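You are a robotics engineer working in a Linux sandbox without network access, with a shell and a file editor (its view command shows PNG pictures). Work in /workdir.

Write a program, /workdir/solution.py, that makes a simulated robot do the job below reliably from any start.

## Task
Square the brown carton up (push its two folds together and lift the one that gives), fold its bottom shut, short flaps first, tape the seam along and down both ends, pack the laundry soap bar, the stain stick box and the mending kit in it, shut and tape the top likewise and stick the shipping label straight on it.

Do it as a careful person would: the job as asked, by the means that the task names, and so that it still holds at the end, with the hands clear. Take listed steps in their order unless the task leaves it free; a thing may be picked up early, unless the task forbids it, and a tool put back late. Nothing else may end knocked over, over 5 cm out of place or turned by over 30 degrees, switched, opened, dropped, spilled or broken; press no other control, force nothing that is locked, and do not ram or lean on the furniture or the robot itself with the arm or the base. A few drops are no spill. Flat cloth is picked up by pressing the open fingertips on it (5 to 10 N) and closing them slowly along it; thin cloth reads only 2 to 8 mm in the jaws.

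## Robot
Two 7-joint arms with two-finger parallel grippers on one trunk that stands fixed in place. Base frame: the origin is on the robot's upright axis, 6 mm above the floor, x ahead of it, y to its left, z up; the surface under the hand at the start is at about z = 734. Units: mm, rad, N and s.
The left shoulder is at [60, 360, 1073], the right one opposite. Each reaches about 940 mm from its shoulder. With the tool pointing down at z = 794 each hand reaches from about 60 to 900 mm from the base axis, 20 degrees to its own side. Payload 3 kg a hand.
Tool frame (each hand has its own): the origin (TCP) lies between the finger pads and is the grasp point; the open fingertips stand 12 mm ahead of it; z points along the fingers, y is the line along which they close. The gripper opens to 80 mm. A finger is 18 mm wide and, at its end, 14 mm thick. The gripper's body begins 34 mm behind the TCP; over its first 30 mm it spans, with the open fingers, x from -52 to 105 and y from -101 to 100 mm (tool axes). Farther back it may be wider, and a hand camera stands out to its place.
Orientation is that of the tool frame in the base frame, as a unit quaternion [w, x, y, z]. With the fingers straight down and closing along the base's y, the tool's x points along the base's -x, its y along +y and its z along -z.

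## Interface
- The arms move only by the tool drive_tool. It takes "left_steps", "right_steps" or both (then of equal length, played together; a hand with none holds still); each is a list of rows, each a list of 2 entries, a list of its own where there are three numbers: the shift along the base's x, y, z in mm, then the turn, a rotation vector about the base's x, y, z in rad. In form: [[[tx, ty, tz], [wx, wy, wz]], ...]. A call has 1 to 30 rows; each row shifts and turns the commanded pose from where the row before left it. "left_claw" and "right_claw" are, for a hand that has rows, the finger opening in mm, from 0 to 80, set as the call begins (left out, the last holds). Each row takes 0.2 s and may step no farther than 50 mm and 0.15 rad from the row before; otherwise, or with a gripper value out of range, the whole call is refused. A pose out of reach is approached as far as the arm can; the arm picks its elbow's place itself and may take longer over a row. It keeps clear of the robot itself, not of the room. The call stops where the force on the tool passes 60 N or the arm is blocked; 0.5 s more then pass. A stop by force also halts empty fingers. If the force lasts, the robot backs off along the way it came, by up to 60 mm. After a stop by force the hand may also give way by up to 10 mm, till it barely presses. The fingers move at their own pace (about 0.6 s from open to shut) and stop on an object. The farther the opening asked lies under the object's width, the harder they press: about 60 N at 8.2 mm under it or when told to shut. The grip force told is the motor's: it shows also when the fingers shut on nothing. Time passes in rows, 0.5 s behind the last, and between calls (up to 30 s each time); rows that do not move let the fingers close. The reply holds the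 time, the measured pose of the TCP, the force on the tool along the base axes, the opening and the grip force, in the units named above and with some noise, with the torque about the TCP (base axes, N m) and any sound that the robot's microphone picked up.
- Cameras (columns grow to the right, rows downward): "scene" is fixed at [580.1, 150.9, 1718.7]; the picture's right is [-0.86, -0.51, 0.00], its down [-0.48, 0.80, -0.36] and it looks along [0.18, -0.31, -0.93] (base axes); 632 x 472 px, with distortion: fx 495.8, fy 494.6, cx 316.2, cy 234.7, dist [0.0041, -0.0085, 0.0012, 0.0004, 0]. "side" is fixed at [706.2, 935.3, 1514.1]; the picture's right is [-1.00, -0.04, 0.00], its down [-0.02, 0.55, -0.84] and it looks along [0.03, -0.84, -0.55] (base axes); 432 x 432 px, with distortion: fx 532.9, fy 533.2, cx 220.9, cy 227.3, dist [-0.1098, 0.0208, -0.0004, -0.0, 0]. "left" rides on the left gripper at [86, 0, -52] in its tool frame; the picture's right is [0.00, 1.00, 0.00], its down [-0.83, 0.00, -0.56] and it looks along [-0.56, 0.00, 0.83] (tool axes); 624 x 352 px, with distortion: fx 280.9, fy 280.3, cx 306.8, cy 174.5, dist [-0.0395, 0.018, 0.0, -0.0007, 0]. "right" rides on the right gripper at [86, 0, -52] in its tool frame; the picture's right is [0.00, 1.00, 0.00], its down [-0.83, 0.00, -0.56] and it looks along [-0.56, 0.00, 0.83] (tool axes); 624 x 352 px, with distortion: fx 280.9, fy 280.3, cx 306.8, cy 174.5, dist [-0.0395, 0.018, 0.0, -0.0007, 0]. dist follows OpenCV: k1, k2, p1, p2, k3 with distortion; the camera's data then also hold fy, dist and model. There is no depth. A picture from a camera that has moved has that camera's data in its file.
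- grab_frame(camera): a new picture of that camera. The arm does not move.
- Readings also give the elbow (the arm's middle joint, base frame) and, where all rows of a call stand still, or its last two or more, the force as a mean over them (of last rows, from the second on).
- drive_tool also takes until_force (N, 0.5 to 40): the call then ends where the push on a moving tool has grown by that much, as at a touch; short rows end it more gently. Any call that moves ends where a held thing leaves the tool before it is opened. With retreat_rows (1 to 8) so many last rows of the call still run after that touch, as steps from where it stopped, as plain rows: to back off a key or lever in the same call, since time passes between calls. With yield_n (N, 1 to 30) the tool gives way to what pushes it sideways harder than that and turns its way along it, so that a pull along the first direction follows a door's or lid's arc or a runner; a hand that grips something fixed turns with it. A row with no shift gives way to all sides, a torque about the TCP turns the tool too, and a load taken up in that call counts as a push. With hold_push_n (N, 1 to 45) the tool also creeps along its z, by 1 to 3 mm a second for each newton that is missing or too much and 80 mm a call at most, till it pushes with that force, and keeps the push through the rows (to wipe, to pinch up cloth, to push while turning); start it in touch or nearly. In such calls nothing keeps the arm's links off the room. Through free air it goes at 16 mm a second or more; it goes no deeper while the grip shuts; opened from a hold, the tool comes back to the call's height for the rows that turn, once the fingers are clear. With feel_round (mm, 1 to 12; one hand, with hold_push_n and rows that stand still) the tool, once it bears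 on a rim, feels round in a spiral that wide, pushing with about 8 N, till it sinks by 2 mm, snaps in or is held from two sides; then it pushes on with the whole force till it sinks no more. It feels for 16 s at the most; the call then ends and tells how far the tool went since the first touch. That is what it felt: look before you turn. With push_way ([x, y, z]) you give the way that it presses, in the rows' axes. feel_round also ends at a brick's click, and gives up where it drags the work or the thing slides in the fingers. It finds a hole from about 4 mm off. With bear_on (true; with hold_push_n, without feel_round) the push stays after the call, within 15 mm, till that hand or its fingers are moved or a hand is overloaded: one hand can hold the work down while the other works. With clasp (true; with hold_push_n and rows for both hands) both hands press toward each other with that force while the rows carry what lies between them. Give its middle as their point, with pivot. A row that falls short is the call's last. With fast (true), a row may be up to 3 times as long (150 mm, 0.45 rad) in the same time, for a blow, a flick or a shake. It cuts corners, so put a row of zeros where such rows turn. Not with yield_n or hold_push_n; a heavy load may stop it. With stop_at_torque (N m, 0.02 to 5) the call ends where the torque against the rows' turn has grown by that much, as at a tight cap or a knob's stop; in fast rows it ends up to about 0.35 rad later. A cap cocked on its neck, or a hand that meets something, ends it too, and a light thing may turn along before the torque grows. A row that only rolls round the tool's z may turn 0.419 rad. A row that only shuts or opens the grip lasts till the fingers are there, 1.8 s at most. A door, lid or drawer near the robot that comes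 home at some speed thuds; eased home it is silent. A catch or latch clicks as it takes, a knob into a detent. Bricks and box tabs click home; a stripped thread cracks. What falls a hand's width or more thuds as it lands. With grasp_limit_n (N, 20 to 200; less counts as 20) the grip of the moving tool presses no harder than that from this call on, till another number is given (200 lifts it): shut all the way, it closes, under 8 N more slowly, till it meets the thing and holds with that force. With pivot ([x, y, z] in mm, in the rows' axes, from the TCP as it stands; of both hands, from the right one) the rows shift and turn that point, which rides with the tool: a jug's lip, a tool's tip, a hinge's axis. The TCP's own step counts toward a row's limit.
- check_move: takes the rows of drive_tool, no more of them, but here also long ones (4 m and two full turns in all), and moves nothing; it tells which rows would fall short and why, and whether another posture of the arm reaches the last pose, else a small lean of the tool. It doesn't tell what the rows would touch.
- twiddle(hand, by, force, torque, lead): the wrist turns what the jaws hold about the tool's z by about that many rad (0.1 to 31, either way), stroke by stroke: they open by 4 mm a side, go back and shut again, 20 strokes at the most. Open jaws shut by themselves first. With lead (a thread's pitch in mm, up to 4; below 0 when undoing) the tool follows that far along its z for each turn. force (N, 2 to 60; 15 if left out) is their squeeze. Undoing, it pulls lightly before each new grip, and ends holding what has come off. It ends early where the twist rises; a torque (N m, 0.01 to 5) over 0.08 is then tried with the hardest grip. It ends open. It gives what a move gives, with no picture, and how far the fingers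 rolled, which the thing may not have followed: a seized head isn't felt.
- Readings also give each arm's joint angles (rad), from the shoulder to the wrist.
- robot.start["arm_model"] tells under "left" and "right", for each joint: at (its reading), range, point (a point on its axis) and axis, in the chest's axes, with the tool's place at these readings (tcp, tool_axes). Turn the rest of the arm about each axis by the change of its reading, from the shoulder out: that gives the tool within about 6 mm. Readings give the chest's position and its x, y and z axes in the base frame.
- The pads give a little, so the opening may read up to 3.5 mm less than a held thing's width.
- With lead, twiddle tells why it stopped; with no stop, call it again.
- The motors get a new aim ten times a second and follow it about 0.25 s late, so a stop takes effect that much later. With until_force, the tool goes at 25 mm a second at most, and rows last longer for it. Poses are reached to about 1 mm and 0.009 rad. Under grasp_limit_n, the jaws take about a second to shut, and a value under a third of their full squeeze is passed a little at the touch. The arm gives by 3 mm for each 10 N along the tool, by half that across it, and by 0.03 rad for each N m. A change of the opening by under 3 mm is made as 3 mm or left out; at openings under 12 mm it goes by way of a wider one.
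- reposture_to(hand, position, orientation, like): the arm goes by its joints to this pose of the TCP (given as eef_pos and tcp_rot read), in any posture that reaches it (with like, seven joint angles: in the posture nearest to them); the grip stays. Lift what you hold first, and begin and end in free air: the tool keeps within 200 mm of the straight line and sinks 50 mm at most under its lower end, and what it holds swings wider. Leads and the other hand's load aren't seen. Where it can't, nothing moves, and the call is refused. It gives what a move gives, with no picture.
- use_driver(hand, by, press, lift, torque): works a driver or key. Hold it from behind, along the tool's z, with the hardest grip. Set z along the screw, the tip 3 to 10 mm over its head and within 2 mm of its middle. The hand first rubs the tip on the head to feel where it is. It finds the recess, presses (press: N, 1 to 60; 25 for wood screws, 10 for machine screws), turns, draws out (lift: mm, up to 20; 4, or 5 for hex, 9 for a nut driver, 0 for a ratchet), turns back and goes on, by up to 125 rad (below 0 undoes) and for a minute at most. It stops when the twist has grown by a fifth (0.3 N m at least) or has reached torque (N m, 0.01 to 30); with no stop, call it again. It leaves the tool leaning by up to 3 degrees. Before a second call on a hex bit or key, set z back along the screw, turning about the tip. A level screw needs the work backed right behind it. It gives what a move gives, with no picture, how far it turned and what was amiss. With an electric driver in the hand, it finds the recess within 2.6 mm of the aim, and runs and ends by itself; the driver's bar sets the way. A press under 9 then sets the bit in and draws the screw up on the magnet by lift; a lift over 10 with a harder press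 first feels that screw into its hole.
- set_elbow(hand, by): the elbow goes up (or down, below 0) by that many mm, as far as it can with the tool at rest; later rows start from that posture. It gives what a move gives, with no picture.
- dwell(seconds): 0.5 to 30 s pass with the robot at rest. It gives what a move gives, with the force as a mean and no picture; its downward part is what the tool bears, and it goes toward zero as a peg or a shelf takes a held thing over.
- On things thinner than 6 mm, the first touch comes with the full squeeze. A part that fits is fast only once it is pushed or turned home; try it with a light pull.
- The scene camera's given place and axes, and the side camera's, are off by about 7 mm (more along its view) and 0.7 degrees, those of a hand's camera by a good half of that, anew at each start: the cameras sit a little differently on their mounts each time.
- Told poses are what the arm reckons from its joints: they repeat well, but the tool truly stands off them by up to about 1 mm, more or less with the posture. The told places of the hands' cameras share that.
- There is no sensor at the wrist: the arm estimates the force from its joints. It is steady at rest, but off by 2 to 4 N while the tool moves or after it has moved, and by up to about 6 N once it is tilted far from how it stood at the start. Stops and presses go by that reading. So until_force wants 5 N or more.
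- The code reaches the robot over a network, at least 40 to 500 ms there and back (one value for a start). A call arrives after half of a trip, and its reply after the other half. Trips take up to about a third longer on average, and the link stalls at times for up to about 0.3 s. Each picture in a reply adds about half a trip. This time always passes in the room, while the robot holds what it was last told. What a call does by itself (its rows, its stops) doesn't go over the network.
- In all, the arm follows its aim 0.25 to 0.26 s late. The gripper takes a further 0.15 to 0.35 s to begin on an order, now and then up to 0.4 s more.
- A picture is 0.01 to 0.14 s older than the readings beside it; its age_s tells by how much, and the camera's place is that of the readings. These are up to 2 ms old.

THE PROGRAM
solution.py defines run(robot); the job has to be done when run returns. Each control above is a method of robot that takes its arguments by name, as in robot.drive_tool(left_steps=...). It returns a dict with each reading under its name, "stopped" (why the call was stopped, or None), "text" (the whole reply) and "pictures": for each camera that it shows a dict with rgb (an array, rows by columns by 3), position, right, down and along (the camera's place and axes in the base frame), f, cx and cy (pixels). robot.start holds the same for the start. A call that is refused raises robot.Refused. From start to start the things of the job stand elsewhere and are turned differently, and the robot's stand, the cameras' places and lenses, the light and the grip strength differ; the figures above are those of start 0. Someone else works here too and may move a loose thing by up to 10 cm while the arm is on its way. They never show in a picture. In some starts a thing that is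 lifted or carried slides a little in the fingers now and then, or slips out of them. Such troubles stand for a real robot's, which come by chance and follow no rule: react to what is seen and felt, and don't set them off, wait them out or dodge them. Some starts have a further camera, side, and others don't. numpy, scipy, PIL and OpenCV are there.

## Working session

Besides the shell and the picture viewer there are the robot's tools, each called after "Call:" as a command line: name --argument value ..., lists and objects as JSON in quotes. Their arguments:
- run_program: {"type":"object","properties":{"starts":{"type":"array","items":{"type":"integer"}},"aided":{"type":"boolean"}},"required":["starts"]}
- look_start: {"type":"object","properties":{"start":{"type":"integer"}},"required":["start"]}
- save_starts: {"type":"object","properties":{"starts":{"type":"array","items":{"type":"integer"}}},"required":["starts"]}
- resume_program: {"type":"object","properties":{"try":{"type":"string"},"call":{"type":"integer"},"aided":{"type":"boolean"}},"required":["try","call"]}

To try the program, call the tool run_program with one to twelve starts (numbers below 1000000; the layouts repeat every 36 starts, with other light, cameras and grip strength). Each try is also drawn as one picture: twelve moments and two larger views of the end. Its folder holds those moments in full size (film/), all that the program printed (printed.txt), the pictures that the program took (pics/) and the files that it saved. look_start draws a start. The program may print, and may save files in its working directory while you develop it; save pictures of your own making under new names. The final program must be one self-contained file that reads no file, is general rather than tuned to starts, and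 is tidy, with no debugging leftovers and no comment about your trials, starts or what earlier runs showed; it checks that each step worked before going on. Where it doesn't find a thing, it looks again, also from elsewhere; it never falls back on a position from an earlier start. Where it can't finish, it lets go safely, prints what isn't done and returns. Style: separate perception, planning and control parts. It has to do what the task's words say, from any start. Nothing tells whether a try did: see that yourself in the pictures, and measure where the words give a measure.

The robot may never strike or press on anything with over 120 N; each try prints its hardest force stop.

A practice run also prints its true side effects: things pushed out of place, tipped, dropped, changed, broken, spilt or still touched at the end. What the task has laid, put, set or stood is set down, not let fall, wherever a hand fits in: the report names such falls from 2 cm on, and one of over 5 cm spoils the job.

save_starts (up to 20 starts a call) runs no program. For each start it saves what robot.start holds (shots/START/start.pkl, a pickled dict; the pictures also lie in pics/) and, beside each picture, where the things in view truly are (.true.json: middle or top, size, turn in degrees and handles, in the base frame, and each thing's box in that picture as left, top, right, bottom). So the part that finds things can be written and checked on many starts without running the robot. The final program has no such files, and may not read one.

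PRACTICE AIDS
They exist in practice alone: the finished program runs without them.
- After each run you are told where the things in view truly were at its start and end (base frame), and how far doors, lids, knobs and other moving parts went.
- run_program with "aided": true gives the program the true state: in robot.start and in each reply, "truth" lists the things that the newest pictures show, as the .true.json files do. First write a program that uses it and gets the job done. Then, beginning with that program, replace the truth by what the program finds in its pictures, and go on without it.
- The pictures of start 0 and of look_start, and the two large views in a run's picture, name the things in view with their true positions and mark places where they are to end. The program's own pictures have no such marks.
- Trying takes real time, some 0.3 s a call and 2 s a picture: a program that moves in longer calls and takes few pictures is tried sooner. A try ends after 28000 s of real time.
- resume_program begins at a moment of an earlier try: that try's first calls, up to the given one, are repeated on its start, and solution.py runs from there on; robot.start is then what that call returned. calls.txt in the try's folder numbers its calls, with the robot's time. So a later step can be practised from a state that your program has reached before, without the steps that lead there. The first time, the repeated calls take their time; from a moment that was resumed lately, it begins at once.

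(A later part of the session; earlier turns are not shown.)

```bash
cd /workdir && wc -l src/* && grep -n "def \|^class " src/40_job.py
```

```text
   119 src/00_head.py
   571 src/10_vision.py
   228 src/20_poses.py
   688 src/25_plan.py
   385 src/30_control.py
   607 src/40_job.py
  2598 total
7:def needed(plan, what):
13:def both(frame, pose_of, stations):
17:class Job:
18:    def __init__(self, robot):
28:    def carton(self):
31:    def steps(self):
48:    def drag(self, name, plan):
60:    def lay_flat(self, name):
77:    def make_room(self):
95:    def look_over_flat_carton(self):
102:    def square_up(self):
111:    def open_out(self, x, slide):
113:        def folds(angles, off=0.):
127:    def set_creases(self, x):
149:    def rack_over(self, x, angle, hold):
159:    def tumble(self, plan, size):
165:        def clasp(middles, off):
168:        def squeeze():
185:    def stand_up(self):
190:    def turn_over(self):
198:    def swing_to(self, goal, height, short_flaps=()):
220:    def fold_short_flaps(self, height):
225:        def flaps(angles):
240:    def fold_long_flaps(self, height):
241:        def flaps(angles, radius=55):
256:    def free_gun(self):
266:    def grip_gun(self):
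284:    def put_gun(self, place, hold):
294:    def move_gun(self, place):
302:    def flip_gun(self, plan):
316:    def tape(self, height):
334:    def return_gun(self):
341:    def hold_flaps_shut(self, height):
349:    def run_tape(self, height, hold):
357:        def roll(stations, lift=0., twist=0., step=4):
362:        def check_running():
366:        def roll_on_end(stations, sense, free, lift=0.):
404:    def pack(self):
424:    def pack_good(self, name, plan, loose):
460:    def take_good(self, name, pose, grip, wide):
484:    def stow(self, name, way):
497:    def gather(self, packed):
516:    def look_inside(self):
521:    def stick_label(self):
534:    def take_label(self):
550:    def bring_label(self, swing):
560:    def lay_label(self, way):
577:    def smooth_label(self, label):
585:    def withdraw(self):
598:def run(robot):
```

```bash
cd /workdir && grep -n "def \|^class " src/25_plan.py src/30_control.py src/20_poses.py | cut -c1-150
```

```text
src/25_plan.py:23:def finger_balls(gap):
src/25_plan.py:28:def carried(balls, pose):
src/25_plan.py:32:def edge_balls(size, bottom):
src/25_plan.py:40:class Box(namedtuple("Box", "pose low high rounding", defaults=(0,))):
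src/25_plan.py:41:    def distance(self, points):
src/25_plan.py:42:        def outside(beyond):
src/25_plan.py:50:class Scene:
src/25_plan.py:53:    def __init__(self):
src/25_plan.py:62:    def set_carton(self, pose, size):
src/25_plan.py:66:    def obstacles(self, *without):
src/25_plan.py:73:    def in_the_open(self, point):
src/25_plan.py:78:    def overhang(self, pose, size):
src/25_plan.py:84:class Arm:
src/25_plan.py:89:    def __init__(self, start, hand):
src/25_plan.py:97:    def forward(self, joints):
src/25_plan.py:108:    def solve(self, places, rotations, joints, rounds):
src/25_plan.py:126:    def roll_to(self, rotations, joints):
src/25_plan.py:132:    def follow(self, places, rotations):
src/25_plan.py:143:    def _follow_from(self, seed, places, rotations):
src/25_plan.py:155:    def wrist_balls(self, joints):
src/25_plan.py:162:    def swung(self, joints, angle):
src/25_plan.py:169:    def bulges(self, joints):
src/25_plan.py:179:def stacked(ways):
src/25_plan.py:183:def slants(*leans):
src/25_plan.py:188:def shortfall(value, wanted):
src/25_plan.py:193:class Planner:
src/25_plan.py:199:    def __init__(self, start, scene):
src/25_plan.py:203:    def _room(self, centres, radii, obstacles, floor=True):
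src/25_plan.py:207:    def _hand_room(self, stroke, places, rotations, obstacles, floor=True):
src/25_plan.py:209:        def centres(balls):
src/25_plan.py:218:    def _arm_cost(self, strokes, obstacles):
src/25_plan.py:228:    def choose(self, options, strokes_of, obstacles, cost_of=lambda option: 0, room=20, least=0):
src/25_plan.py:234:        def charge(batch, cost_of_strokes):
src/25_plan.py:240:        def hand_cost(strokes):
src/25_plan.py:256:    def _body_room(self, stroke, postures, obstacles):
src/25_plan.py:265:    def route(self, stroke, start, joints, obstacles):
src/25_plan.py:291:    def can_swing(self, stroke, joints, wanted, obstacles):
src/25_plan.py:296:    def viewpoint(self, hand, target, azimuths, pitch, distance, obstacles):
src/25_plan.py:303:    def table_touch(self, is_bare):
src/25_plan.py:310:    def dragging_carton(self, shift):
src/25_plan.py:318:    def _squaring_strokes(self, carton, x, slide):
src/25_plan.py:324:    def squaring(self, shifts, without=()):
src/25_plan.py:329:        def strokes_of(option):
src/25_plan.py:336:        def cost_of(option):
src/25_plan.py:345:    def making_room(self):
src/25_plan.py:355:    def room_left_by(self, name, pose, strokes):
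src/25_plan.py:360:    def _places(self, yaws, reach=(120, 150), pitch=30):
src/25_plan.py:366:    def _place_cost(self, pose, size):
src/25_plan.py:370:    def _footprint(self, *poses):
src/25_plan.py:373:    def _distance(self, hand, point):
src/25_plan.py:376:    def short_flap_facing(self, hand, pose):
src/25_plan.py:380:    def _short_flap_strokes(self, pose, height):
src/25_plan.py:384:    def _tumble_strokes(self, start, goal, size, way, contact, roll):
src/25_plan.py:394:    def standing_up(self):
src/25_plan.py:398:        def strokes_of(option):
src/25_plan.py:408:    def flipping(self, half, way=None):
src/25_plan.py:417:    def tape_stroke(self, carton, height, hold):
src/25_plan.py:422:    def gun_grip(self):
src/25_plan.py:429:    def gun_flipping(self):
src/25_plan.py:434:        def strokes_of(option):
src/25_plan.py:438:        def cost_of(option):
src/25_plan.py:444:    def gun_aside(self, strokes):
src/25_plan.py:449:        def cost_of(place):
src/25_plan.py:459:    def _arms_apart(self, tops, holding, ways):
src/25_plan.py:468:    def _crowding(self, tops, hold, grip):
src/25_plan.py:469:        def ways(stations):
src/25_plan.py:477:    def taping_place(self, height):
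src/25_plan.py:481:        def beside_gun(pose):
src/25_plan.py:488:        def cost_of(pose):
src/25_plan.py:492:        def best(places):
src/25_plan.py:505:    def gun_grip_apart(self):
src/25_plan.py:513:    def _room_beside(self, carton, height, stroke):
src/25_plan.py:517:    def packing_place(self):
src/25_plan.py:521:        def strokes_of(option):
src/25_plan.py:526:        def cost_of(option):
src/25_plan.py:536:    def turning(self, goal, height):
src/25_plan.py:541:        def way_of(via, angle):
src/25_plan.py:545:        def strokes_of(option):
src/25_plan.py:549:        def cost_of(way):
src/25_plan.py:566:    def _grip_stroke(self, hand, name, pose, end, lean, play):
src/25_plan.py:571:    def good_grip(self, hand, name):
src/25_plan.py:575:    def toppling(self, name):
src/25_plan.py:584:        def strokes_of(option):
src/25_plan.py:592:    def dragging_free(self, packer, name):
src/25_plan.py:597:    def dragging_gun(self):
src/25_plan.py:599:        def strokes_there(gun, _):
src/25_plan.py:605:    def dragging_aside(self, name, strokes):
src/25_plan.py:610:    def _dragging(self, name, variants, strokes_there, cost_there):
src/25_plan.py:624:        def strokes_of(option):
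src/25_plan.py:628:        def cost_of(option):
src/25_plan.py:632:        def press_of(option):
src/25_plan.py:637:        def press_cost(option):
src/25_plan.py:641:        def push_of(option):
src/25_plan.py:663:    def label_spot(self):
src/25_plan.py:666:    def labelling(self):
src/25_plan.py:668:        def strokes_of(swing):
src/25_plan.py:674:    def steadying_beside(self, obstacles):
src/25_plan.py:681:    def smoothing(self, label):
src/25_plan.py:683:        def strokes_of(option):
src/30_control.py:7:class Stopped(Failure):
src/30_control.py:11:class FellShort(Failure):
src/30_control.py:15:class Missing(Failure):
src/30_control.py:19:class Slipped(Failure):
src/30_control.py:23:def along(way, part):
src/30_control.py:29:def rows_between(start, goal, step, twist):
src/30_control.py:33:class Arms:
src/30_control.py:38:    def __init__(self, robot, planner):
src/30_control.py:44:    def pose(self, hand):
src/30_control.py:48:    def force(self, hand):
src/30_control.py:51:    def joints(self, hand):
src/30_control.py:54:    def gap(self, hand):
src/30_control.py:57:    def squeeze(self, hand):
src/30_control.py:65:    def holds(self, hand):
src/30_control.py:68:    def idle(self):
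src/30_control.py:73:    def sounds(self):
src/30_control.py:78:    def _note(self, reading):
src/30_control.py:82:    def _on_aim(self, hand):
src/30_control.py:85:    def move(self, ways, step=45., twist=.14, rest=0, jaws=None, tries=15, **options):
src/30_control.py:121:    def go(self, hand, *poses, **options):
src/30_control.py:124:    def shift(self, hands, by, **options):
src/30_control.py:127:    def jaws(self, hand, gap, limit=200):
src/30_control.py:130:    def _exact_gap(self, hand):
src/30_control.py:139:    def open_in_step(self, hand, wide):
src/30_control.py:147:    def grip_lightly(self, hand, width):
src/30_control.py:157:    def wait(self, seconds):
src/30_control.py:161:    def press(self, hand, force, reach):
src/30_control.py:170:    def _reposture(self, hand, pose, joints):
src/30_control.py:176:    def swing_elbow(self, hand):
src/30_control.py:184:    def obstacles(self, moving, without=()):
src/30_control.py:189:    def _cross(self, strokes, without, twist, jaws):
src/30_control.py:201:    def travel(self, *strokes, above=0., without=(), twist=.14, open_jaws=True):
src/30_control.py:221:    def set_down(self, stroke, name):
src/30_control.py:229:    def parking(self, hand):
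src/30_control.py:232:    def park(self):
src/30_control.py:236:class Eyes:
src/30_control.py:239:    def __init__(self, robot, arms):
src/30_control.py:245:    def snap(self, hand):
src/30_control.py:252:    def look(self, target, azimuths, pitch, distance):
src/30_control.py:261:    def survey(self):
src/30_control.py:280:    def _take_stock(self, views, height_doubt):
src/30_control.py:292:    def _touch_table(self, views):
src/30_control.py:305:    def _new_doubt(self, pose, view):
src/30_control.py:311:    def update(self, views, *names):
src/30_control.py:327:    def _place(self, name, pose):
src/30_control.py:332:    def lies_between_fingers(self, hand, name, pose):
src/30_control.py:337:    def hangs_well(self, hand, name, pose):
src/30_control.py:341:    def seek(self, name):
src/30_control.py:360:    def round_carton(self, height):
src/30_control.py:364:    def measure_standing(self, height, long_flaps=(), short_flaps=()):
src/30_control.py:375:    def laid_label(self):
src/30_control.py:378:    def taped(self, height):
src/20_poses.py:7:def sin(degrees):
src/20_poses.py:11:def cos(degrees):
src/20_poses.py:15:def tip(point, z, x):
src/20_poses.py:20:def at_left_fold(x, y, z, lean):
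src/20_poses.py:26:def at_right_fold(x, y, z, lean):
src/20_poses.py:31:def raising(x, angle, slide, off=0.):
src/20_poses.py:44:def racking(x, angle, off=0., clear=None):
src/20_poses.py:50:def backing(x, angle, off=0.):
src/20_poses.py:55:def clasping(hand, half):
src/20_poses.py:60:def tumbling(start, goal, size, way, lift):
src/20_poses.py:66:def on_short_flap(hand, facing, height, angle):
src/20_poses.py:74:def on_long_flap(hand, height, angle, radius=55, lean=25):
src/20_poses.py:81:def pinching_flap(side, facing, height):
src/20_poses.py:85:def straddling(z):
src/20_poses.py:90:def steadying(hand, z, lean=14):
src/20_poses.py:96:def holding_gun(back, lean):
src/20_poses.py:100:def twisted(hold, angle):
src/20_poses.py:104:def swinging_gun(angle, facing, lean, side=1):
src/20_poses.py:109:def gun_flip(gun, place, facing, lean):
src/20_poses.py:116:def gun_at(x, z, tilt, y=0.):
src/20_poses.py:136:def pinching_label(x, z, slope, swing):
src/20_poses.py:141:def peeling(swing):
src/20_poses.py:146:def label_root(swing):
src/20_poses.py:151:def laying(swing):
src/20_poses.py:161:def holding_good(name, lean):
src/20_poses.py:168:def eyeing_good(name):
src/20_poses.py:173:def in_carton(x, roll, z):
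src/20_poses.py:179:def stowing(name, count, hand):
src/20_poses.py:193:def gathering(edge):
src/20_poses.py:202:def pressing(point, yaw, slant=0 * X):
src/20_poses.py:206:def pushing(name, way, flip, lean):
src/20_poses.py:214:def toppling(top, way, yaw, slant):
src/20_poses.py:226:def viewing(target, azimuth, pitch, distance):
```

```bash
cd /workdir && cat src/40_job.py
```

```text
# ----------------------------------------------------------------------------
# The job
# ----------------------------------------------------------------------------

def needed(plan, what):
    if plan is None:
        raise Failure(f"no way was found to {what}")
    return plan


def both(frame, pose_of, stations):
    return {hand: [frame @ pose_of(hand, station) for station in stations] for hand in HANDS}


class Job:
    def __init__(self, robot):
        self.scene = Scene()
        self.planner = Planner(robot.start, self.scene)
        self.arms = Arms(robot, self.planner)
        self.eyes = Eyes(robot, self.arms)
        self.gun_home = None
        self.packer = None
        self.inside = None

    @property
    def carton(self):
        return self.scene.poses[CARTON]

    def steps(self):
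        return [("find the things", self.eyes.survey),
                ("square the carton up", self.square_up),
                ("stand it bottom up", self.stand_up),
                ("fold the bottom's short flaps", lambda: self.fold_short_flaps(OPEN_HEIGHT)),
                ("fold the bottom's long flaps", lambda: self.fold_long_flaps(OPEN_HEIGHT)),
                ("tape the bottom", lambda: self.tape(OPEN_HEIGHT)),
                ("turn the carton over", self.turn_over),
                ("pack the goods", self.pack),
                ("fold the top's short flaps", lambda: self.fold_short_flaps(SHUT_HEIGHT)),
                ("fold the top's long flaps", lambda: self.fold_long_flaps(SHUT_HEIGHT)),
                ("tape the top", lambda: self.tape(SHUT_HEIGHT)),
                ("stick the label on", self.stick_label),
                ("put the tape gun back", self.return_gun)]

    # Sliding things along the table

    def drag(self, name, plan):
        """Pushes or draws a thing to the place that the plan has chosen."""
        (goal, force), (stroke,) = needed(plan, f"shift the {name}")
        arms, hand, start = self.arms, stroke.hand, stroke.poses[0]
        arms.travel(stroke, above=50)
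        with contextlib.suppress(Stopped):
            landed = arms.go(hand, start + 3 * Z, step=5, rest=2, until_force=8)
            if arms.press(hand, force, 16) if force else not landed:
                arms.go(hand, stroke.poses[-1] + (arms.aim[hand].p - start.p), step=10, twist=.06)
                self.scene.poses[name] = goal
        arms.shift([hand], 70 * Z, step=20)

    def lay_flat(self, name):
        """Lays a thing that has fallen on its usual face again."""
        for _ in range(10):
            upright = self.scene.poses[name].R[2, 2]
            if upright > .5:
                return
            if upright > -.5 and (plan := self.planner.toppling(name)):
                stroke, = plan.strokes
                self.arms.travel(stroke, above=70)
                self.arms.go(stroke.hand, *stroke.poses, stroke.poses[-1] + 70 * Z, step=12)
            elif upright < -.5 and (plan := self.planner.gun_flipping()):
                self.flip_gun(plan)
            else:
                self.drag(name, self.planner.dragging_gun() if name == GUN else None)
            self.eyes.seek(name)
        raise Failure(f"the {name} could not be laid flat")

    def make_room(self):
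        """Shifts the flat carton, and what else is in the way, till the hands fit beside its folds."""
        for _ in range(12):
            plan = self.planner.squaring([0 * X])
            if plan:
                return plan
            in_the_way, plan = self.planner.making_room()
            for name in in_the_way:
                if name == GUN:
                    self.move_gun(needed(self.planner.gun_aside(plan.strokes), "lay the tape gun aside").option)
                else:
                    self.drag(name, self.planner.dragging_aside(name, plan.strokes))
                    self.eyes.seek(name)
            if not in_the_way:
                self.drag(CARTON, self.planner.dragging_carton(plan.option[0]))
            self.look_over_flat_carton()
        raise Failure("no room could be made beside the carton's folds")

    def look_over_flat_carton(self):
        views = [view for hand, y in zip(HANDS, (130, -270))
                 for view in self.eyes.look(self.carton(0, y, 0), {hand: (0, -25 * SIDE[hand])}, 66, 360)]
        self.eyes.update(views, CARTON, GUN, *GOODS)

    # Squaring

    def square_up(self):
        for _ in range(5):
            plan = self.make_room()
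            self.arms.travel(*plan.strokes[1:3], above=110)
            if not self.eyes.update([self.eyes.snap(hand) for hand in HANDS], CARTON, GUN, *GOODS):
                self.open_out(*plan.option[1:])
                return self.set_creases(plan.option[1])
        raise Failure("the things round the carton do not stay put")

    def open_out(self, x, slide):
        """Pushes the folds together and lifts the right one till the walls stand upright."""
        def folds(angles, off=0.):
            return both(self.carton, lambda hand, angle: raising(x, angle, slide, off)[hand], angles)

        self.arms.move({hand: [way[0] + 12 * Z] for hand, way in folds([2], 16).items()}, step=12)
        self.arms.move(folds([2], 16), step=4)
        self.arms.move(folds([2]), step=3)
        angles = np.linspace(4, 80, 30)
        for _ in range(3):
            with contextlib.suppress(Stopped):
                self.arms.move(folds(angles))
                return self.scene.set_carton(self.carton @ Pose(-Y * slide), Planner.TUBE)
            angles = angles[[pose.p[2] > self.arms.pose("right").p[2] - 6 for pose in folds(angles)["right"]]]
        raise Failure("the carton does not open")

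    def set_creases(self, x):
        """Racks the opened tube past square, one way or the other, until it rests square."""
        arms, angle = self.arms, 80
        for hold, tolerance in ((60, 2), (90, 2.5), (120, 4), (120, 6)):
            arms.go("right", self.carton @ racking(x, angle), step=3, twist=.04)
            if angle < 90:
                self.rack_over(x, angle, hold)
            else:
                arms.go("right", *[self.carton @ racking(x, a) for a in np.linspace(angle, 90 - (angle - 90) * (hold - 90) / 30, 5)], step=8)
                arms.shift(["right"], 24 * Z, step=3)
            arms.shift(["right"], 50 * Z, step=25)
            pose, angle = needed(fit_tube(self.eyes.round_carton(80), self.carton), "see the opened carton")
            self.scene.set_carton(pose, Planner.TUBE)
            if abs(angle - 90) < tolerance:
                return
            left, right = Stroke("left", [pose @ backing(x, angle, 14)], 36), Stroke("right", [pose @ racking(x, angle, 3, 6)])
            arms.travel(*([left, right] if angle < 90 else [right]), above=50)
            if angle < 90:
                arms.go("left", *left.poses, pose @ backing(x, angle, 2), step=6)
            arms.go("right", *right.poses, step=10)
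        raise Failure("the carton does not stay square")

    def rack_over(self, x, angle, hold):
        arms, tube, angles = self.arms, self.carton, np.linspace(angle, 100, 9)
        arms.move({"left": [tube @ backing(x, a) for a in angles], "right": [tube @ racking(x, a) for a in angles]}, step=8)
        arms.go("left", *[arms.aim["left"] + tube.R @ away for away in (vec(0, 55, 110), vec(0, 165, 170))], step=25)
        arms.go("right", *[tube @ racking(x, a) for a in range(105, 136, 5)], step=10)
        arms.wait(hold)
        arms.go("right", *[tube @ racking(x, a, 6, 0) for a in range(130, 79, -5)], step=10)

    # Turning the carton

    def tumble(self, plan, size):
        """Clasps the carton between the hands, gives it a quarter turn and sets it down."""
        goal, way, contact, roll = plan.option
        grip = Pose(contact, turn(Y * rad(roll)))
        resting = tumbling(self.carton, goal, size, way, 0)

        def clasp(middles, off):
            return {hand: [middle @ grip @ clasping(hand, size[1] / 2 + off) for middle in middles] for hand in HANDS}

        def squeeze():
            return (self.arms.force("left") - self.arms.force("right")) @ self.carton.R[:, 1] / 2

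        self.arms.travel(*plan.strokes[1:3])
        self.arms.move(clasp(resting[:1], 6), step=6, rest=2)
        free = squeeze()
        for off in range(-5, -18, -2):
            self.arms.move(clasp(resting[:1], off), step=3, rest=2)
            if squeeze() - free > 6.5:
                break
        else:
            raise Failure("the hands do not get hold of the carton")
        self.arms.move(clasp(tumbling(self.carton, goal, size, way, 20), off), step=20, twist=.09)
        self.arms.move(clasp([resting[-1] + -1.5 * Z], off), step=3)
        self.arms.move(clasp([resting[-1] + -1.5 * Z], 22), step=5)
        self.scene.set_carton(goal, size[::-1])

    def stand_up(self):
        self.tumble(needed(self.planner.standing_up(), "stand the carton up"), Planner.TUBE)
        self.scene.set_carton(self.carton @ flat(0, 0, 0, np.pi / 2), Planner.STANDING + FLAP * Z)
        self.eyes.measure_standing(OPEN_HEIGHT, (0, 0), (0, 0))

    def turn_over(self):
        plan = needed(self.planner.flipping(0), "turn the carton over")
        self.tumble(plan, Planner.STANDING)
        self.tumble(needed(self.planner.flipping(1, plan.option[1]), "turn the carton over"), Planner.STANDING[::-1])
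        self.eyes.measure_standing(SHUT_HEIGHT, (0, 0), (0, 0))
        goal, self.packer = needed(self.planner.packing_place(), "reach into the carton").option
        self.swing_to(goal, SHUT_HEIGHT, (0, 0))

    def swing_to(self, goal, height, short_flaps=()):
        """Slides and turns the standing carton by a raised long flap, lifted a little lest the carton trip."""
        arms = self.arms
        for _ in range(4):
            stroke, = needed(self.planner.turning(goal, height), "turn the carton round").strokes
            hand, pinch = stroke.hand, stroke.poses[0].inverse() @ self.carton
            arms.travel(stroke, above=55)
            arms.go(hand, stroke.poses[0], step=15)
            arms.jaws(hand, 0, limit=25)
            with contextlib.suppress(Slipped):
                arms.go(hand, *[pose + 5 * Z for pose in stroke.poses], stroke.poses[-1], step=18, twist=.1)
            arms.jaws(hand, 40)
            reached = arms.pose(hand) @ pinch
            arms.shift([hand], 60 * Z, step=25)
            self.scene.poses[CARTON] = flat(*reached.p[:2], goal.p[2], goal.yaw + wrap(reached.yaw - goal.yaw, np.pi))
            self.eyes.measure_standing(height, (0, 0), short_flaps)
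            if rows_between(self.carton, goal, 25, .15) < 1:
                return
        raise Failure("the carton does not follow the hand")

    # Flaps

    def fold_short_flaps(self, height):
        """Bends the short flaps far in, together lest the carton slide, for as long as it takes till they rest level."""
        arms = self.arms
        facing = {hand: self.planner.short_flap_facing(hand, self.carton) for hand in HANDS}

        def flaps(angles):
            return both(self.carton, lambda hand, angle: on_short_flap(hand, facing[hand], height, angle), angles)

        for bend, hold, least in ((155, 6, 88), (158, 10, 87), (162, 20, 85), (166, 40, 80)):
            arms.travel(*[Stroke(hand, way) for hand, way in flaps((-22, 90, 160)).items()], above=60)
            arms.move(flaps([-22]), step=20)
            arms.move(flaps(np.linspace(-10, bend, 22)))
            arms.wait(hold)
            arms.move(flaps(range(140, 49, -15)))
            arms.shift(HANDS, 90 * Z, step=25)
            views = self.eyes.measure_standing(height, (0, 0))[1]
            if min(short_flap_angle(views, self.carton, height, side) for side in (1, -1)) >= least:
                return
        raise Failure("the short flaps do not stay folded")

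    def fold_long_flaps(self, height):
        def flaps(angles, radius=55):
            return both(self.carton, lambda hand, angle: on_long_flap(hand, height, angle, radius), angles)

        self.swing_to(needed(self.planner.taping_place(height), "tape the carton").option, height)
        self.arms.travel(*[Stroke(hand, way, 60) for hand, way in flaps((-28, 95), 65).items()])
        self.arms.move(flaps(range(-10, 31, 8), 62), rest=2)
        self.arms.move(flaps(np.linspace(38, 97, 9)), rest=2)
        self.arms.wait(15)
        self.arms.move(flaps(range(85, 9, -15)))
        self.arms.shift(HANDS, 60 * Z, step=25)
        if min(self.eyes.measure_standing(height, (50, 50))[0].long_flaps) < 30:
            raise Failure("the long flaps do not stay folded")

    # Tape

    def free_gun(self):
        """Draws the gun into the open if it cannot be gripped where it lies; gives the plan of the grip."""
        for _ in range(4):
            self.lay_flat(GUN)
            if plan := self.planner.gun_grip():
                return plan
            self.drag(GUN, self.planner.dragging_gun())
            self.eyes.seek(GUN)
        raise Failure("the tape gun cannot be reached")

    def grip_gun(self):
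        """Grips the gun by its handle; gives the hand's pose in the gun's frame."""
        for _ in range(5):
            plan = self.free_gun()
            self.arms.travel(plan.strokes[0])
            if self.eyes.update([self.eyes.snap("right")], GUN):
                self.gun_home = None
                continue
            grip = self.scene.poses[GUN] @ plan.option
            self.arms.go("right", grip + 45 * Z, grip, step=12)
            self.arms.jaws("right", 0)
            if 16 < self.arms.gap("right") < 28:
                self.gun_home = self.gun_home or self.scene.poses[GUN]
                return plan.option
            self.arms.jaws("right", 56)
            self.arms.shift(["right"], 90 * Z, step=20)
        raise Failure("the tape gun could not be gripped")

    def put_gun(self, place, hold):
        """Lays the gun down; tells whether it was in the fingers till then."""
        with contextlib.suppress(Slipped):
            if self.arms.holds("right"):
                self.arms.set_down(Stroke("right", [place @ hold], 56, carried(GUN_BALLS, hold.inverse())), GUN)
                self.scene.poses[GUN] = place
                return True
        self.scene.poses[GUN] = flat(*self.arms.pose("right").p[:2], self.scene.table, place.yaw)
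        return False

    def move_gun(self, place):
        hold = self.grip_gun()
        with contextlib.suppress(Slipped):
            self.arms.shift(["right"], 90 * Z, step=20)
        if not self.put_gun(place, hold):
            self.eyes.seek(GUN)
            self.free_gun()

    def flip_gun(self, plan):
        """Lifts the gun by its handle's end, so lightly that it swings down, and lays it on its other side."""
        arms, (raising_way, laying_way) = self.arms, gun_flip(self.scene.poses[GUN], *plan.option)
        arms.travel(plan.strokes[1], above=70)
        if not arms.go("right", raising_way[0], step=5, until_force=10):
            arms.jaws("right", 0, limit=20)
            with contextlib.suppress(Slipped):
                arms.go("right", *raising_way, step=18)
                arms.travel(Stroke("right", laying_way, 22, HANGING_GUN_BALLS), without=[GUN], twist=.09, open_jaws=False)
                arms.go("right", *laying_way, step=12, twist=.06)
            arms.jaws("right", 56)
            self.scene.poses[GUN] = plan.option[0]
        arms.shift(["right"], 70 * Z, step=20)

    def tape(self, height):
        for _ in range(8):
            self.hold_flaps_shut(height)
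            try:
                hold = self.grip_gun()
                with contextlib.suppress(Failure):
                    self.run_tape(height, hold)
                laid = self.put_gun(self.scene.poses[GUN] if height == OPEN_HEIGHT else self.gun_home, hold)
            finally:
                self.arms.shift(["left"], 90 * Z, step=15)
                self.scene.set_carton(self.carton, (2 * HALF_LONG, 2 * HALF_WIDE, height + 60))
            if not laid:
                self.eyes.seek(GUN)
                self.free_gun()
            if self.eyes.taped(height):
                return
        raise Failure("the tape does not cover the seam and both ends")

    def return_gun(self):
        for _ in range(7):
            if rows_between(self.scene.poses[GUN], self.gun_home, 20, .2) < 1:
                return
            self.move_gun(self.gun_home)
        raise Failure("the tape gun is not back in its place")

    def hold_flaps_shut(self, height):
        arms, top = self.arms, self.carton + Z * height
        arms.travel(Stroke("left", [top @ straddling(0), top @ steadying("left", 0)]), above=95)
        arms.swing_elbow("left")
        arms.go("left", top @ straddling(10), step=10)
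        arms.go("left", top @ straddling(-12), step=4, rest=2)
        self.scene.set_carton(self.carton, (2 * HALF_LONG, 2 * HALF_WIDE, height))

    def run_tape(self, height, hold):
        """Rolls the gun up the far end, along the seam and down the near end, feeling for each face, and cuts.

        Pressing on an end turns the handle between weak fingers, so the hand twists ahead till the tape is heard to take
        or the roller is felt to bear.
        """
        arms, top, gap = self.arms, self.carton + Z * height, self.arms.gap("right")

        def roll(stations, lift=0., twist=0., step=4):
            way = [top @ (gun_at(*station) + lift * Z) @ twisted(hold, twist) for station in stations]
            arms.go("right", *way, step=step, twist=.05, rest=2)
            return arms.force("right") @ top.R

        def check_running():
            if "rip" not in (sounds := arms.sounds()) or "snap" in sounds:
                raise Failure("the tape did not run along the seam")

        def roll_on_end(stations, sense, free, lift=0.):
            enough = 5 if "rip" in arms.sounds() else 7.5
            for twist in TAPE_TWISTS:
                if sense * (free - roll(stations[:1], lift, sense * twist))[0] > enough or "rip" in arms.sounds():
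                    return roll(stations, lift, sense * min(1.4 * twist + .5, twist + 5))
            raise Failure("the tape does not take")

        arms.shift(["right"], 90 * Z, step=20)
        arms.swing_elbow("right")
        arms.travel(self.planner.tape_stroke(self.carton, height, hold), without=[GUN], twist=.11, open_jaws=False)
        arms.swing_elbow("right")
        free = roll(TAPE_APPROACH, step=25)
        arms.sounds()
        roll_on_end(TAPE_UP, -1, free)
        free, lift = roll(TAPE_OVER), 0
        for station in TAPE_ON:
            lift += np.clip((roll([station], lift) - free)[2] - 11, -12, 12) / 2.6
        check_running()
        arms.go("left", top @ straddling(15), top @ (straddling(40) + 80 * Y), top @ steadying("left", 25), step=20)
        arms.swing_elbow("left")
        arms.go("left", top @ steadying("left", -9), step=5, rest=2)
        arms.swing_elbow("right")
        roll(TAPE_ALONG, lift, step=9)
        check_running()
        free = roll(TAPE_ROUND[:2], lift)
        arms.sounds()
        roll(TAPE_ROUND[2:], lift)
        roll_on_end(TAPE_DOWN, 1, free, lift)
        twist = min(np.degrees((arms.gap("right") - gap) / 20), 12)
        for station in TAPE_CUT:
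            roll([station], lift, twist)
            if "snap" in arms.sounds():
                break
        roll(TAPE_LEAVE[:1], lift)
        roll(TAPE_LEAVE[1:], step=25)

    # Packing

    def pack(self):
        waiting = list(GOODS)
        for _ in range(25):
            for name in waiting:
                self.lay_flat(name)
            names = waiting[:-1] or waiting
            plans = {name: self.planner.good_grip(self.packer, name) for name in names}
            name = next((name for name in names if plans[name]), None)
            if name is None:
                self.drag(names[0], self.planner.dragging_free(self.packer, names[0]))
                self.eyes.seek(names[0])
            elif self.pack_good(name, plans[name], waiting):
                waiting.remove(name)
                del self.scene.poses[name]
                if waiting:
                    self.gather([name for name in GOODS if name not in waiting])
            if not waiting:
                return
        raise Failure("not packed: " + ", ".join(waiting))

    def pack_good(self, name, plan, loose):
        """One attempt to bring a good into the carton; tells whether it then lies there."""
        arms, hand, (end, lean, play) = self.arms, self.packer, plan.option
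        arms.travel(plan.strokes[0]._replace(gap=80))
        known = self.scene.poses[name]
        if self.eyes.update([self.eyes.snap(hand)], *loose):
            return False
        seen = self.scene.poses[name]
        pose, hold = flat(*seen.p, known.yaw + wrap(seen.yaw - known.yaw, np.pi) + end), holding_good(name, lean)
        load = carried(edge_balls(GOODS[name], 0), hold.inverse())
        way = [self.carton @ station for station in stowing(name, len(GOODS) - len(loose), hand)]
        stowed = False
        try:
            if not self.take_good(name, pose, pose @ hold, GOODS[name][1] + play):
                self.eyes.seek(name)
                return False
            arms.travel(Stroke(hand, way, GOODS[name][1], load), without=[name], twist=.11, open_jaws=False)
            if self.eyes.hangs_well(hand, name, arms.pose(hand) @ hold.inverse()):
                stowed = self.stow(name, way)
        except (Slipped, Stopped):
            pass
        finally:
            with contextlib.suppress(Slipped):
                if arms.holds(hand):
                    arms.set_down(Stroke(hand, [pose @ hold], GOODS[name][1] + play, load), name)
        self.look_inside()
        if len(seen_in_carton(name, self.inside, self.carton)) or (stowed and name == SOAP):
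            return True
        try:
            self.eyes.seek(name)
        except Missing:
            if stowed:
                return True
            raise
        return False

    def take_good(self, name, pose, grip, wide):
        """Grips a good, the boxes as lightly as the jaws allow, and lifts it; tells whether it is held."""
        arms, hand, width = self.arms, self.packer, GOODS[name][1]
        for kept in (.75, .75, 0):
            arms.go(hand, grip + 65 * Z, step=20, jaws={hand: wide})
            if name != SOAP:
                arms.open_in_step(hand, wide)
            arms.go(hand, grip + 24 * Z, step=20, rest=2, jaws={hand: wide})
            if arms.go(hand, grip, step=4, until_force=7) or not self.eyes.lies_between_fingers(hand, name, pose):
                break
            if name == SOAP:
                arms.jaws(hand, width - 2.5)
            else:
                arms.grip_lightly(hand, width)
            least = max(kept * arms.squeeze(hand), .6)
            arms.go(hand, grip + 12 * Z, step=3, rest=5)
            if arms.squeeze(hand) >= least:
                arms.go(hand, grip + 45 * Z, step=10)
                return True
            arms.go(hand, grip + Z, step=4)
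            arms.jaws(hand, wide)
        arms.go(hand, grip + 45 * Z, step=10)
        return False

    def stow(self, name, way):
        """Lets a good go in the carton; tells whether it was held all the way."""
        arms, hand = self.arms, self.packer
        try:
            with contextlib.suppress(Slipped):
                arms.go(hand, *way[:-1], step=10, rest=1)
                arms.go(hand, way[-1], step=3, until_force=7)
            held = arms.holds(hand)
            arms.jaws(hand, GOODS[name][1] + 7)
            return held
        finally:
            arms.go(hand, *[pose for pose in way[-2:1:-1] if pose.p[2] > arms.aim[hand].p[2]], way[2] + 60 * Z, step=12)

    def gather(self, packed):
        """Draws the goods toward the carton's middle till the short flaps can swing past them.

        A closing finger draws a good along, while the hand's body at the end wall keeps the carton from following.
        """
        arms, hand = self.arms, self.packer
        for _ in range(4):
            edge = max((x for name in packed for x, _, _ in seen_in_carton(name, self.inside, self.carton)), key=abs, default=0)
            if abs(edge) <= 52:
                return
            way, gap = gathering(edge)
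            way = [self.carton @ pose for pose in way]
            arms.travel(Stroke(hand, way, gap))
            arms.go(hand, *way, step=12, rest=2)
            if arms.press(hand, 4, 14):
                arms.jaws(hand, 13)
            arms.go(hand, arms.aim[hand] + 15 * Z, *way[-2::-1], step=12)
            self.look_inside()

    def look_inside(self):
        self.inside = needed(self.eyes.look(self.carton.p, {self.packer: (0, 30, -30)}, 84, 340) or None, "look into the carton")[0]

    # Label

    def stick_label(self):
        swing, slip = self.take_label()
        root = label_root(swing)
        for _ in range(3):
            self.lay_label([self.planner.label_spot() @ pose @ root @ (root @ slip).inverse() for pose in laying(swing)])
            if (laid := self.eyes.laid_label()) or not (slip := self.bring_label(swing)):
                break
        self.arms.jaws("left", 80)
        self.smooth_label(laid or self.planner.label_spot())
        laid = self.eyes.laid_label()
        if laid is None or abs(wrap(laid.yaw - self.carton.yaw, np.pi)) > rad(6):
            raise Failure("the label is not seen lying straight on the carton")

    def take_label(self):
        """Peels the label off and brings it over the carton; gives the hand's swing and the label's slip in it."""
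        arms = self.arms
        for _ in range(4):
            self.eyes.seek(LABEL)
            swing, (stroke,) = needed(self.planner.labelling(), "take the label")
            peel = [self.scene.poses[LABEL] @ pose for pose in peeling(swing)]
            arms.travel(stroke)
            arms.go("left", *peel[1:3], step=8)
            arms.jaws("left", 0, limit=25)
            with contextlib.suppress(Slipped):
                arms.go("left", *peel[3:], step=5)
                if slip := self.bring_label(swing):
                    return swing, slip
        raise Failure("the label could not be taken")

    def bring_label(self, swing):
        """Takes the left hand over the carton; gives the label's slip in it, or None if it holds none."""
        arms, spot = self.arms, self.planner.label_spot()
        arms.travel(Stroke("left", [spot @ pose for pose in laying(swing)], 0, LABEL_BALLS), twist=.1, open_jaws=False)
        for azimuths in ((110, 90, 70), (70, 50)):
            views = self.eyes.look(spot.p + 50 * Z, {"right": azimuths}, 60, 280)
            if slip := held_label(arms.pose("left") @ label_root(swing), views):
                return slip
        return None

    def lay_label(self, way):
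        """Lays the label, and holds the carton while the finger is drawn off the label's glue, slowly and level.

        The jaws then shut again, so that a label which has stayed on the finger is held and can be laid anew.
        """
        arms = self.arms
        arms.go("left", *way, step=4, rest=2)
        holding = self.planner.steadying_beside(arms.obstacles(["right"], [CARTON]))
        if holding:
            with contextlib.suppress(FellShort):
                arms.travel(*holding.strokes)
                arms.shift(["right"], -48 * Z, step=6, rest=2)
        arms.jaws("left", 14)
        arms.shift(["left"], self.carton.R @ vec(-45, 0, 8), step=1.6, rest=5)
        arms.jaws("left", 0, limit=25)
        arms.shift(HANDS, 50 * Z, step=15)

    def smooth_label(self, label):
        arms, (stroke,) = self.arms, needed(self.planner.smoothing(label), "press the label down").strokes
        arms.travel(stroke, above=45)
        for pose in stroke.poses:
            arms.go(stroke.hand, pose + 25 * Z, step=20)
            arms.go(stroke.hand, pose + -5 * Z, step=6, rest=3)
            arms.go(stroke.hand, pose + 25 * Z, step=20)

    def withdraw(self):
        """Lowers and lets go whatever is still held, and takes the hands clear."""
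        arms = self.arms
        busy = [hand for hand in HANDS if hand not in arms.idle()]
        with contextlib.suppress(Failure, arms.robot.Refused):
            if busy:
                arms.shift(busy, -400 * Z, step=5, until_force=8)
                for hand in busy:
                    arms.jaws(hand, min(arms.gap(hand) + 30, 80))
        with contextlib.suppress(Failure, arms.robot.Refused):
            arms.park()


def run(robot):
    job = Job(robot)
    steps = job.steps()
    for done, (_, step) in enumerate(steps):
        try:
            step()
        except Exception as trouble:
            print(f"Stopped: {trouble}. Not done: " + "; ".join(name for name, _ in steps[done:]) + ".")
            break
    job.withdraw()
```

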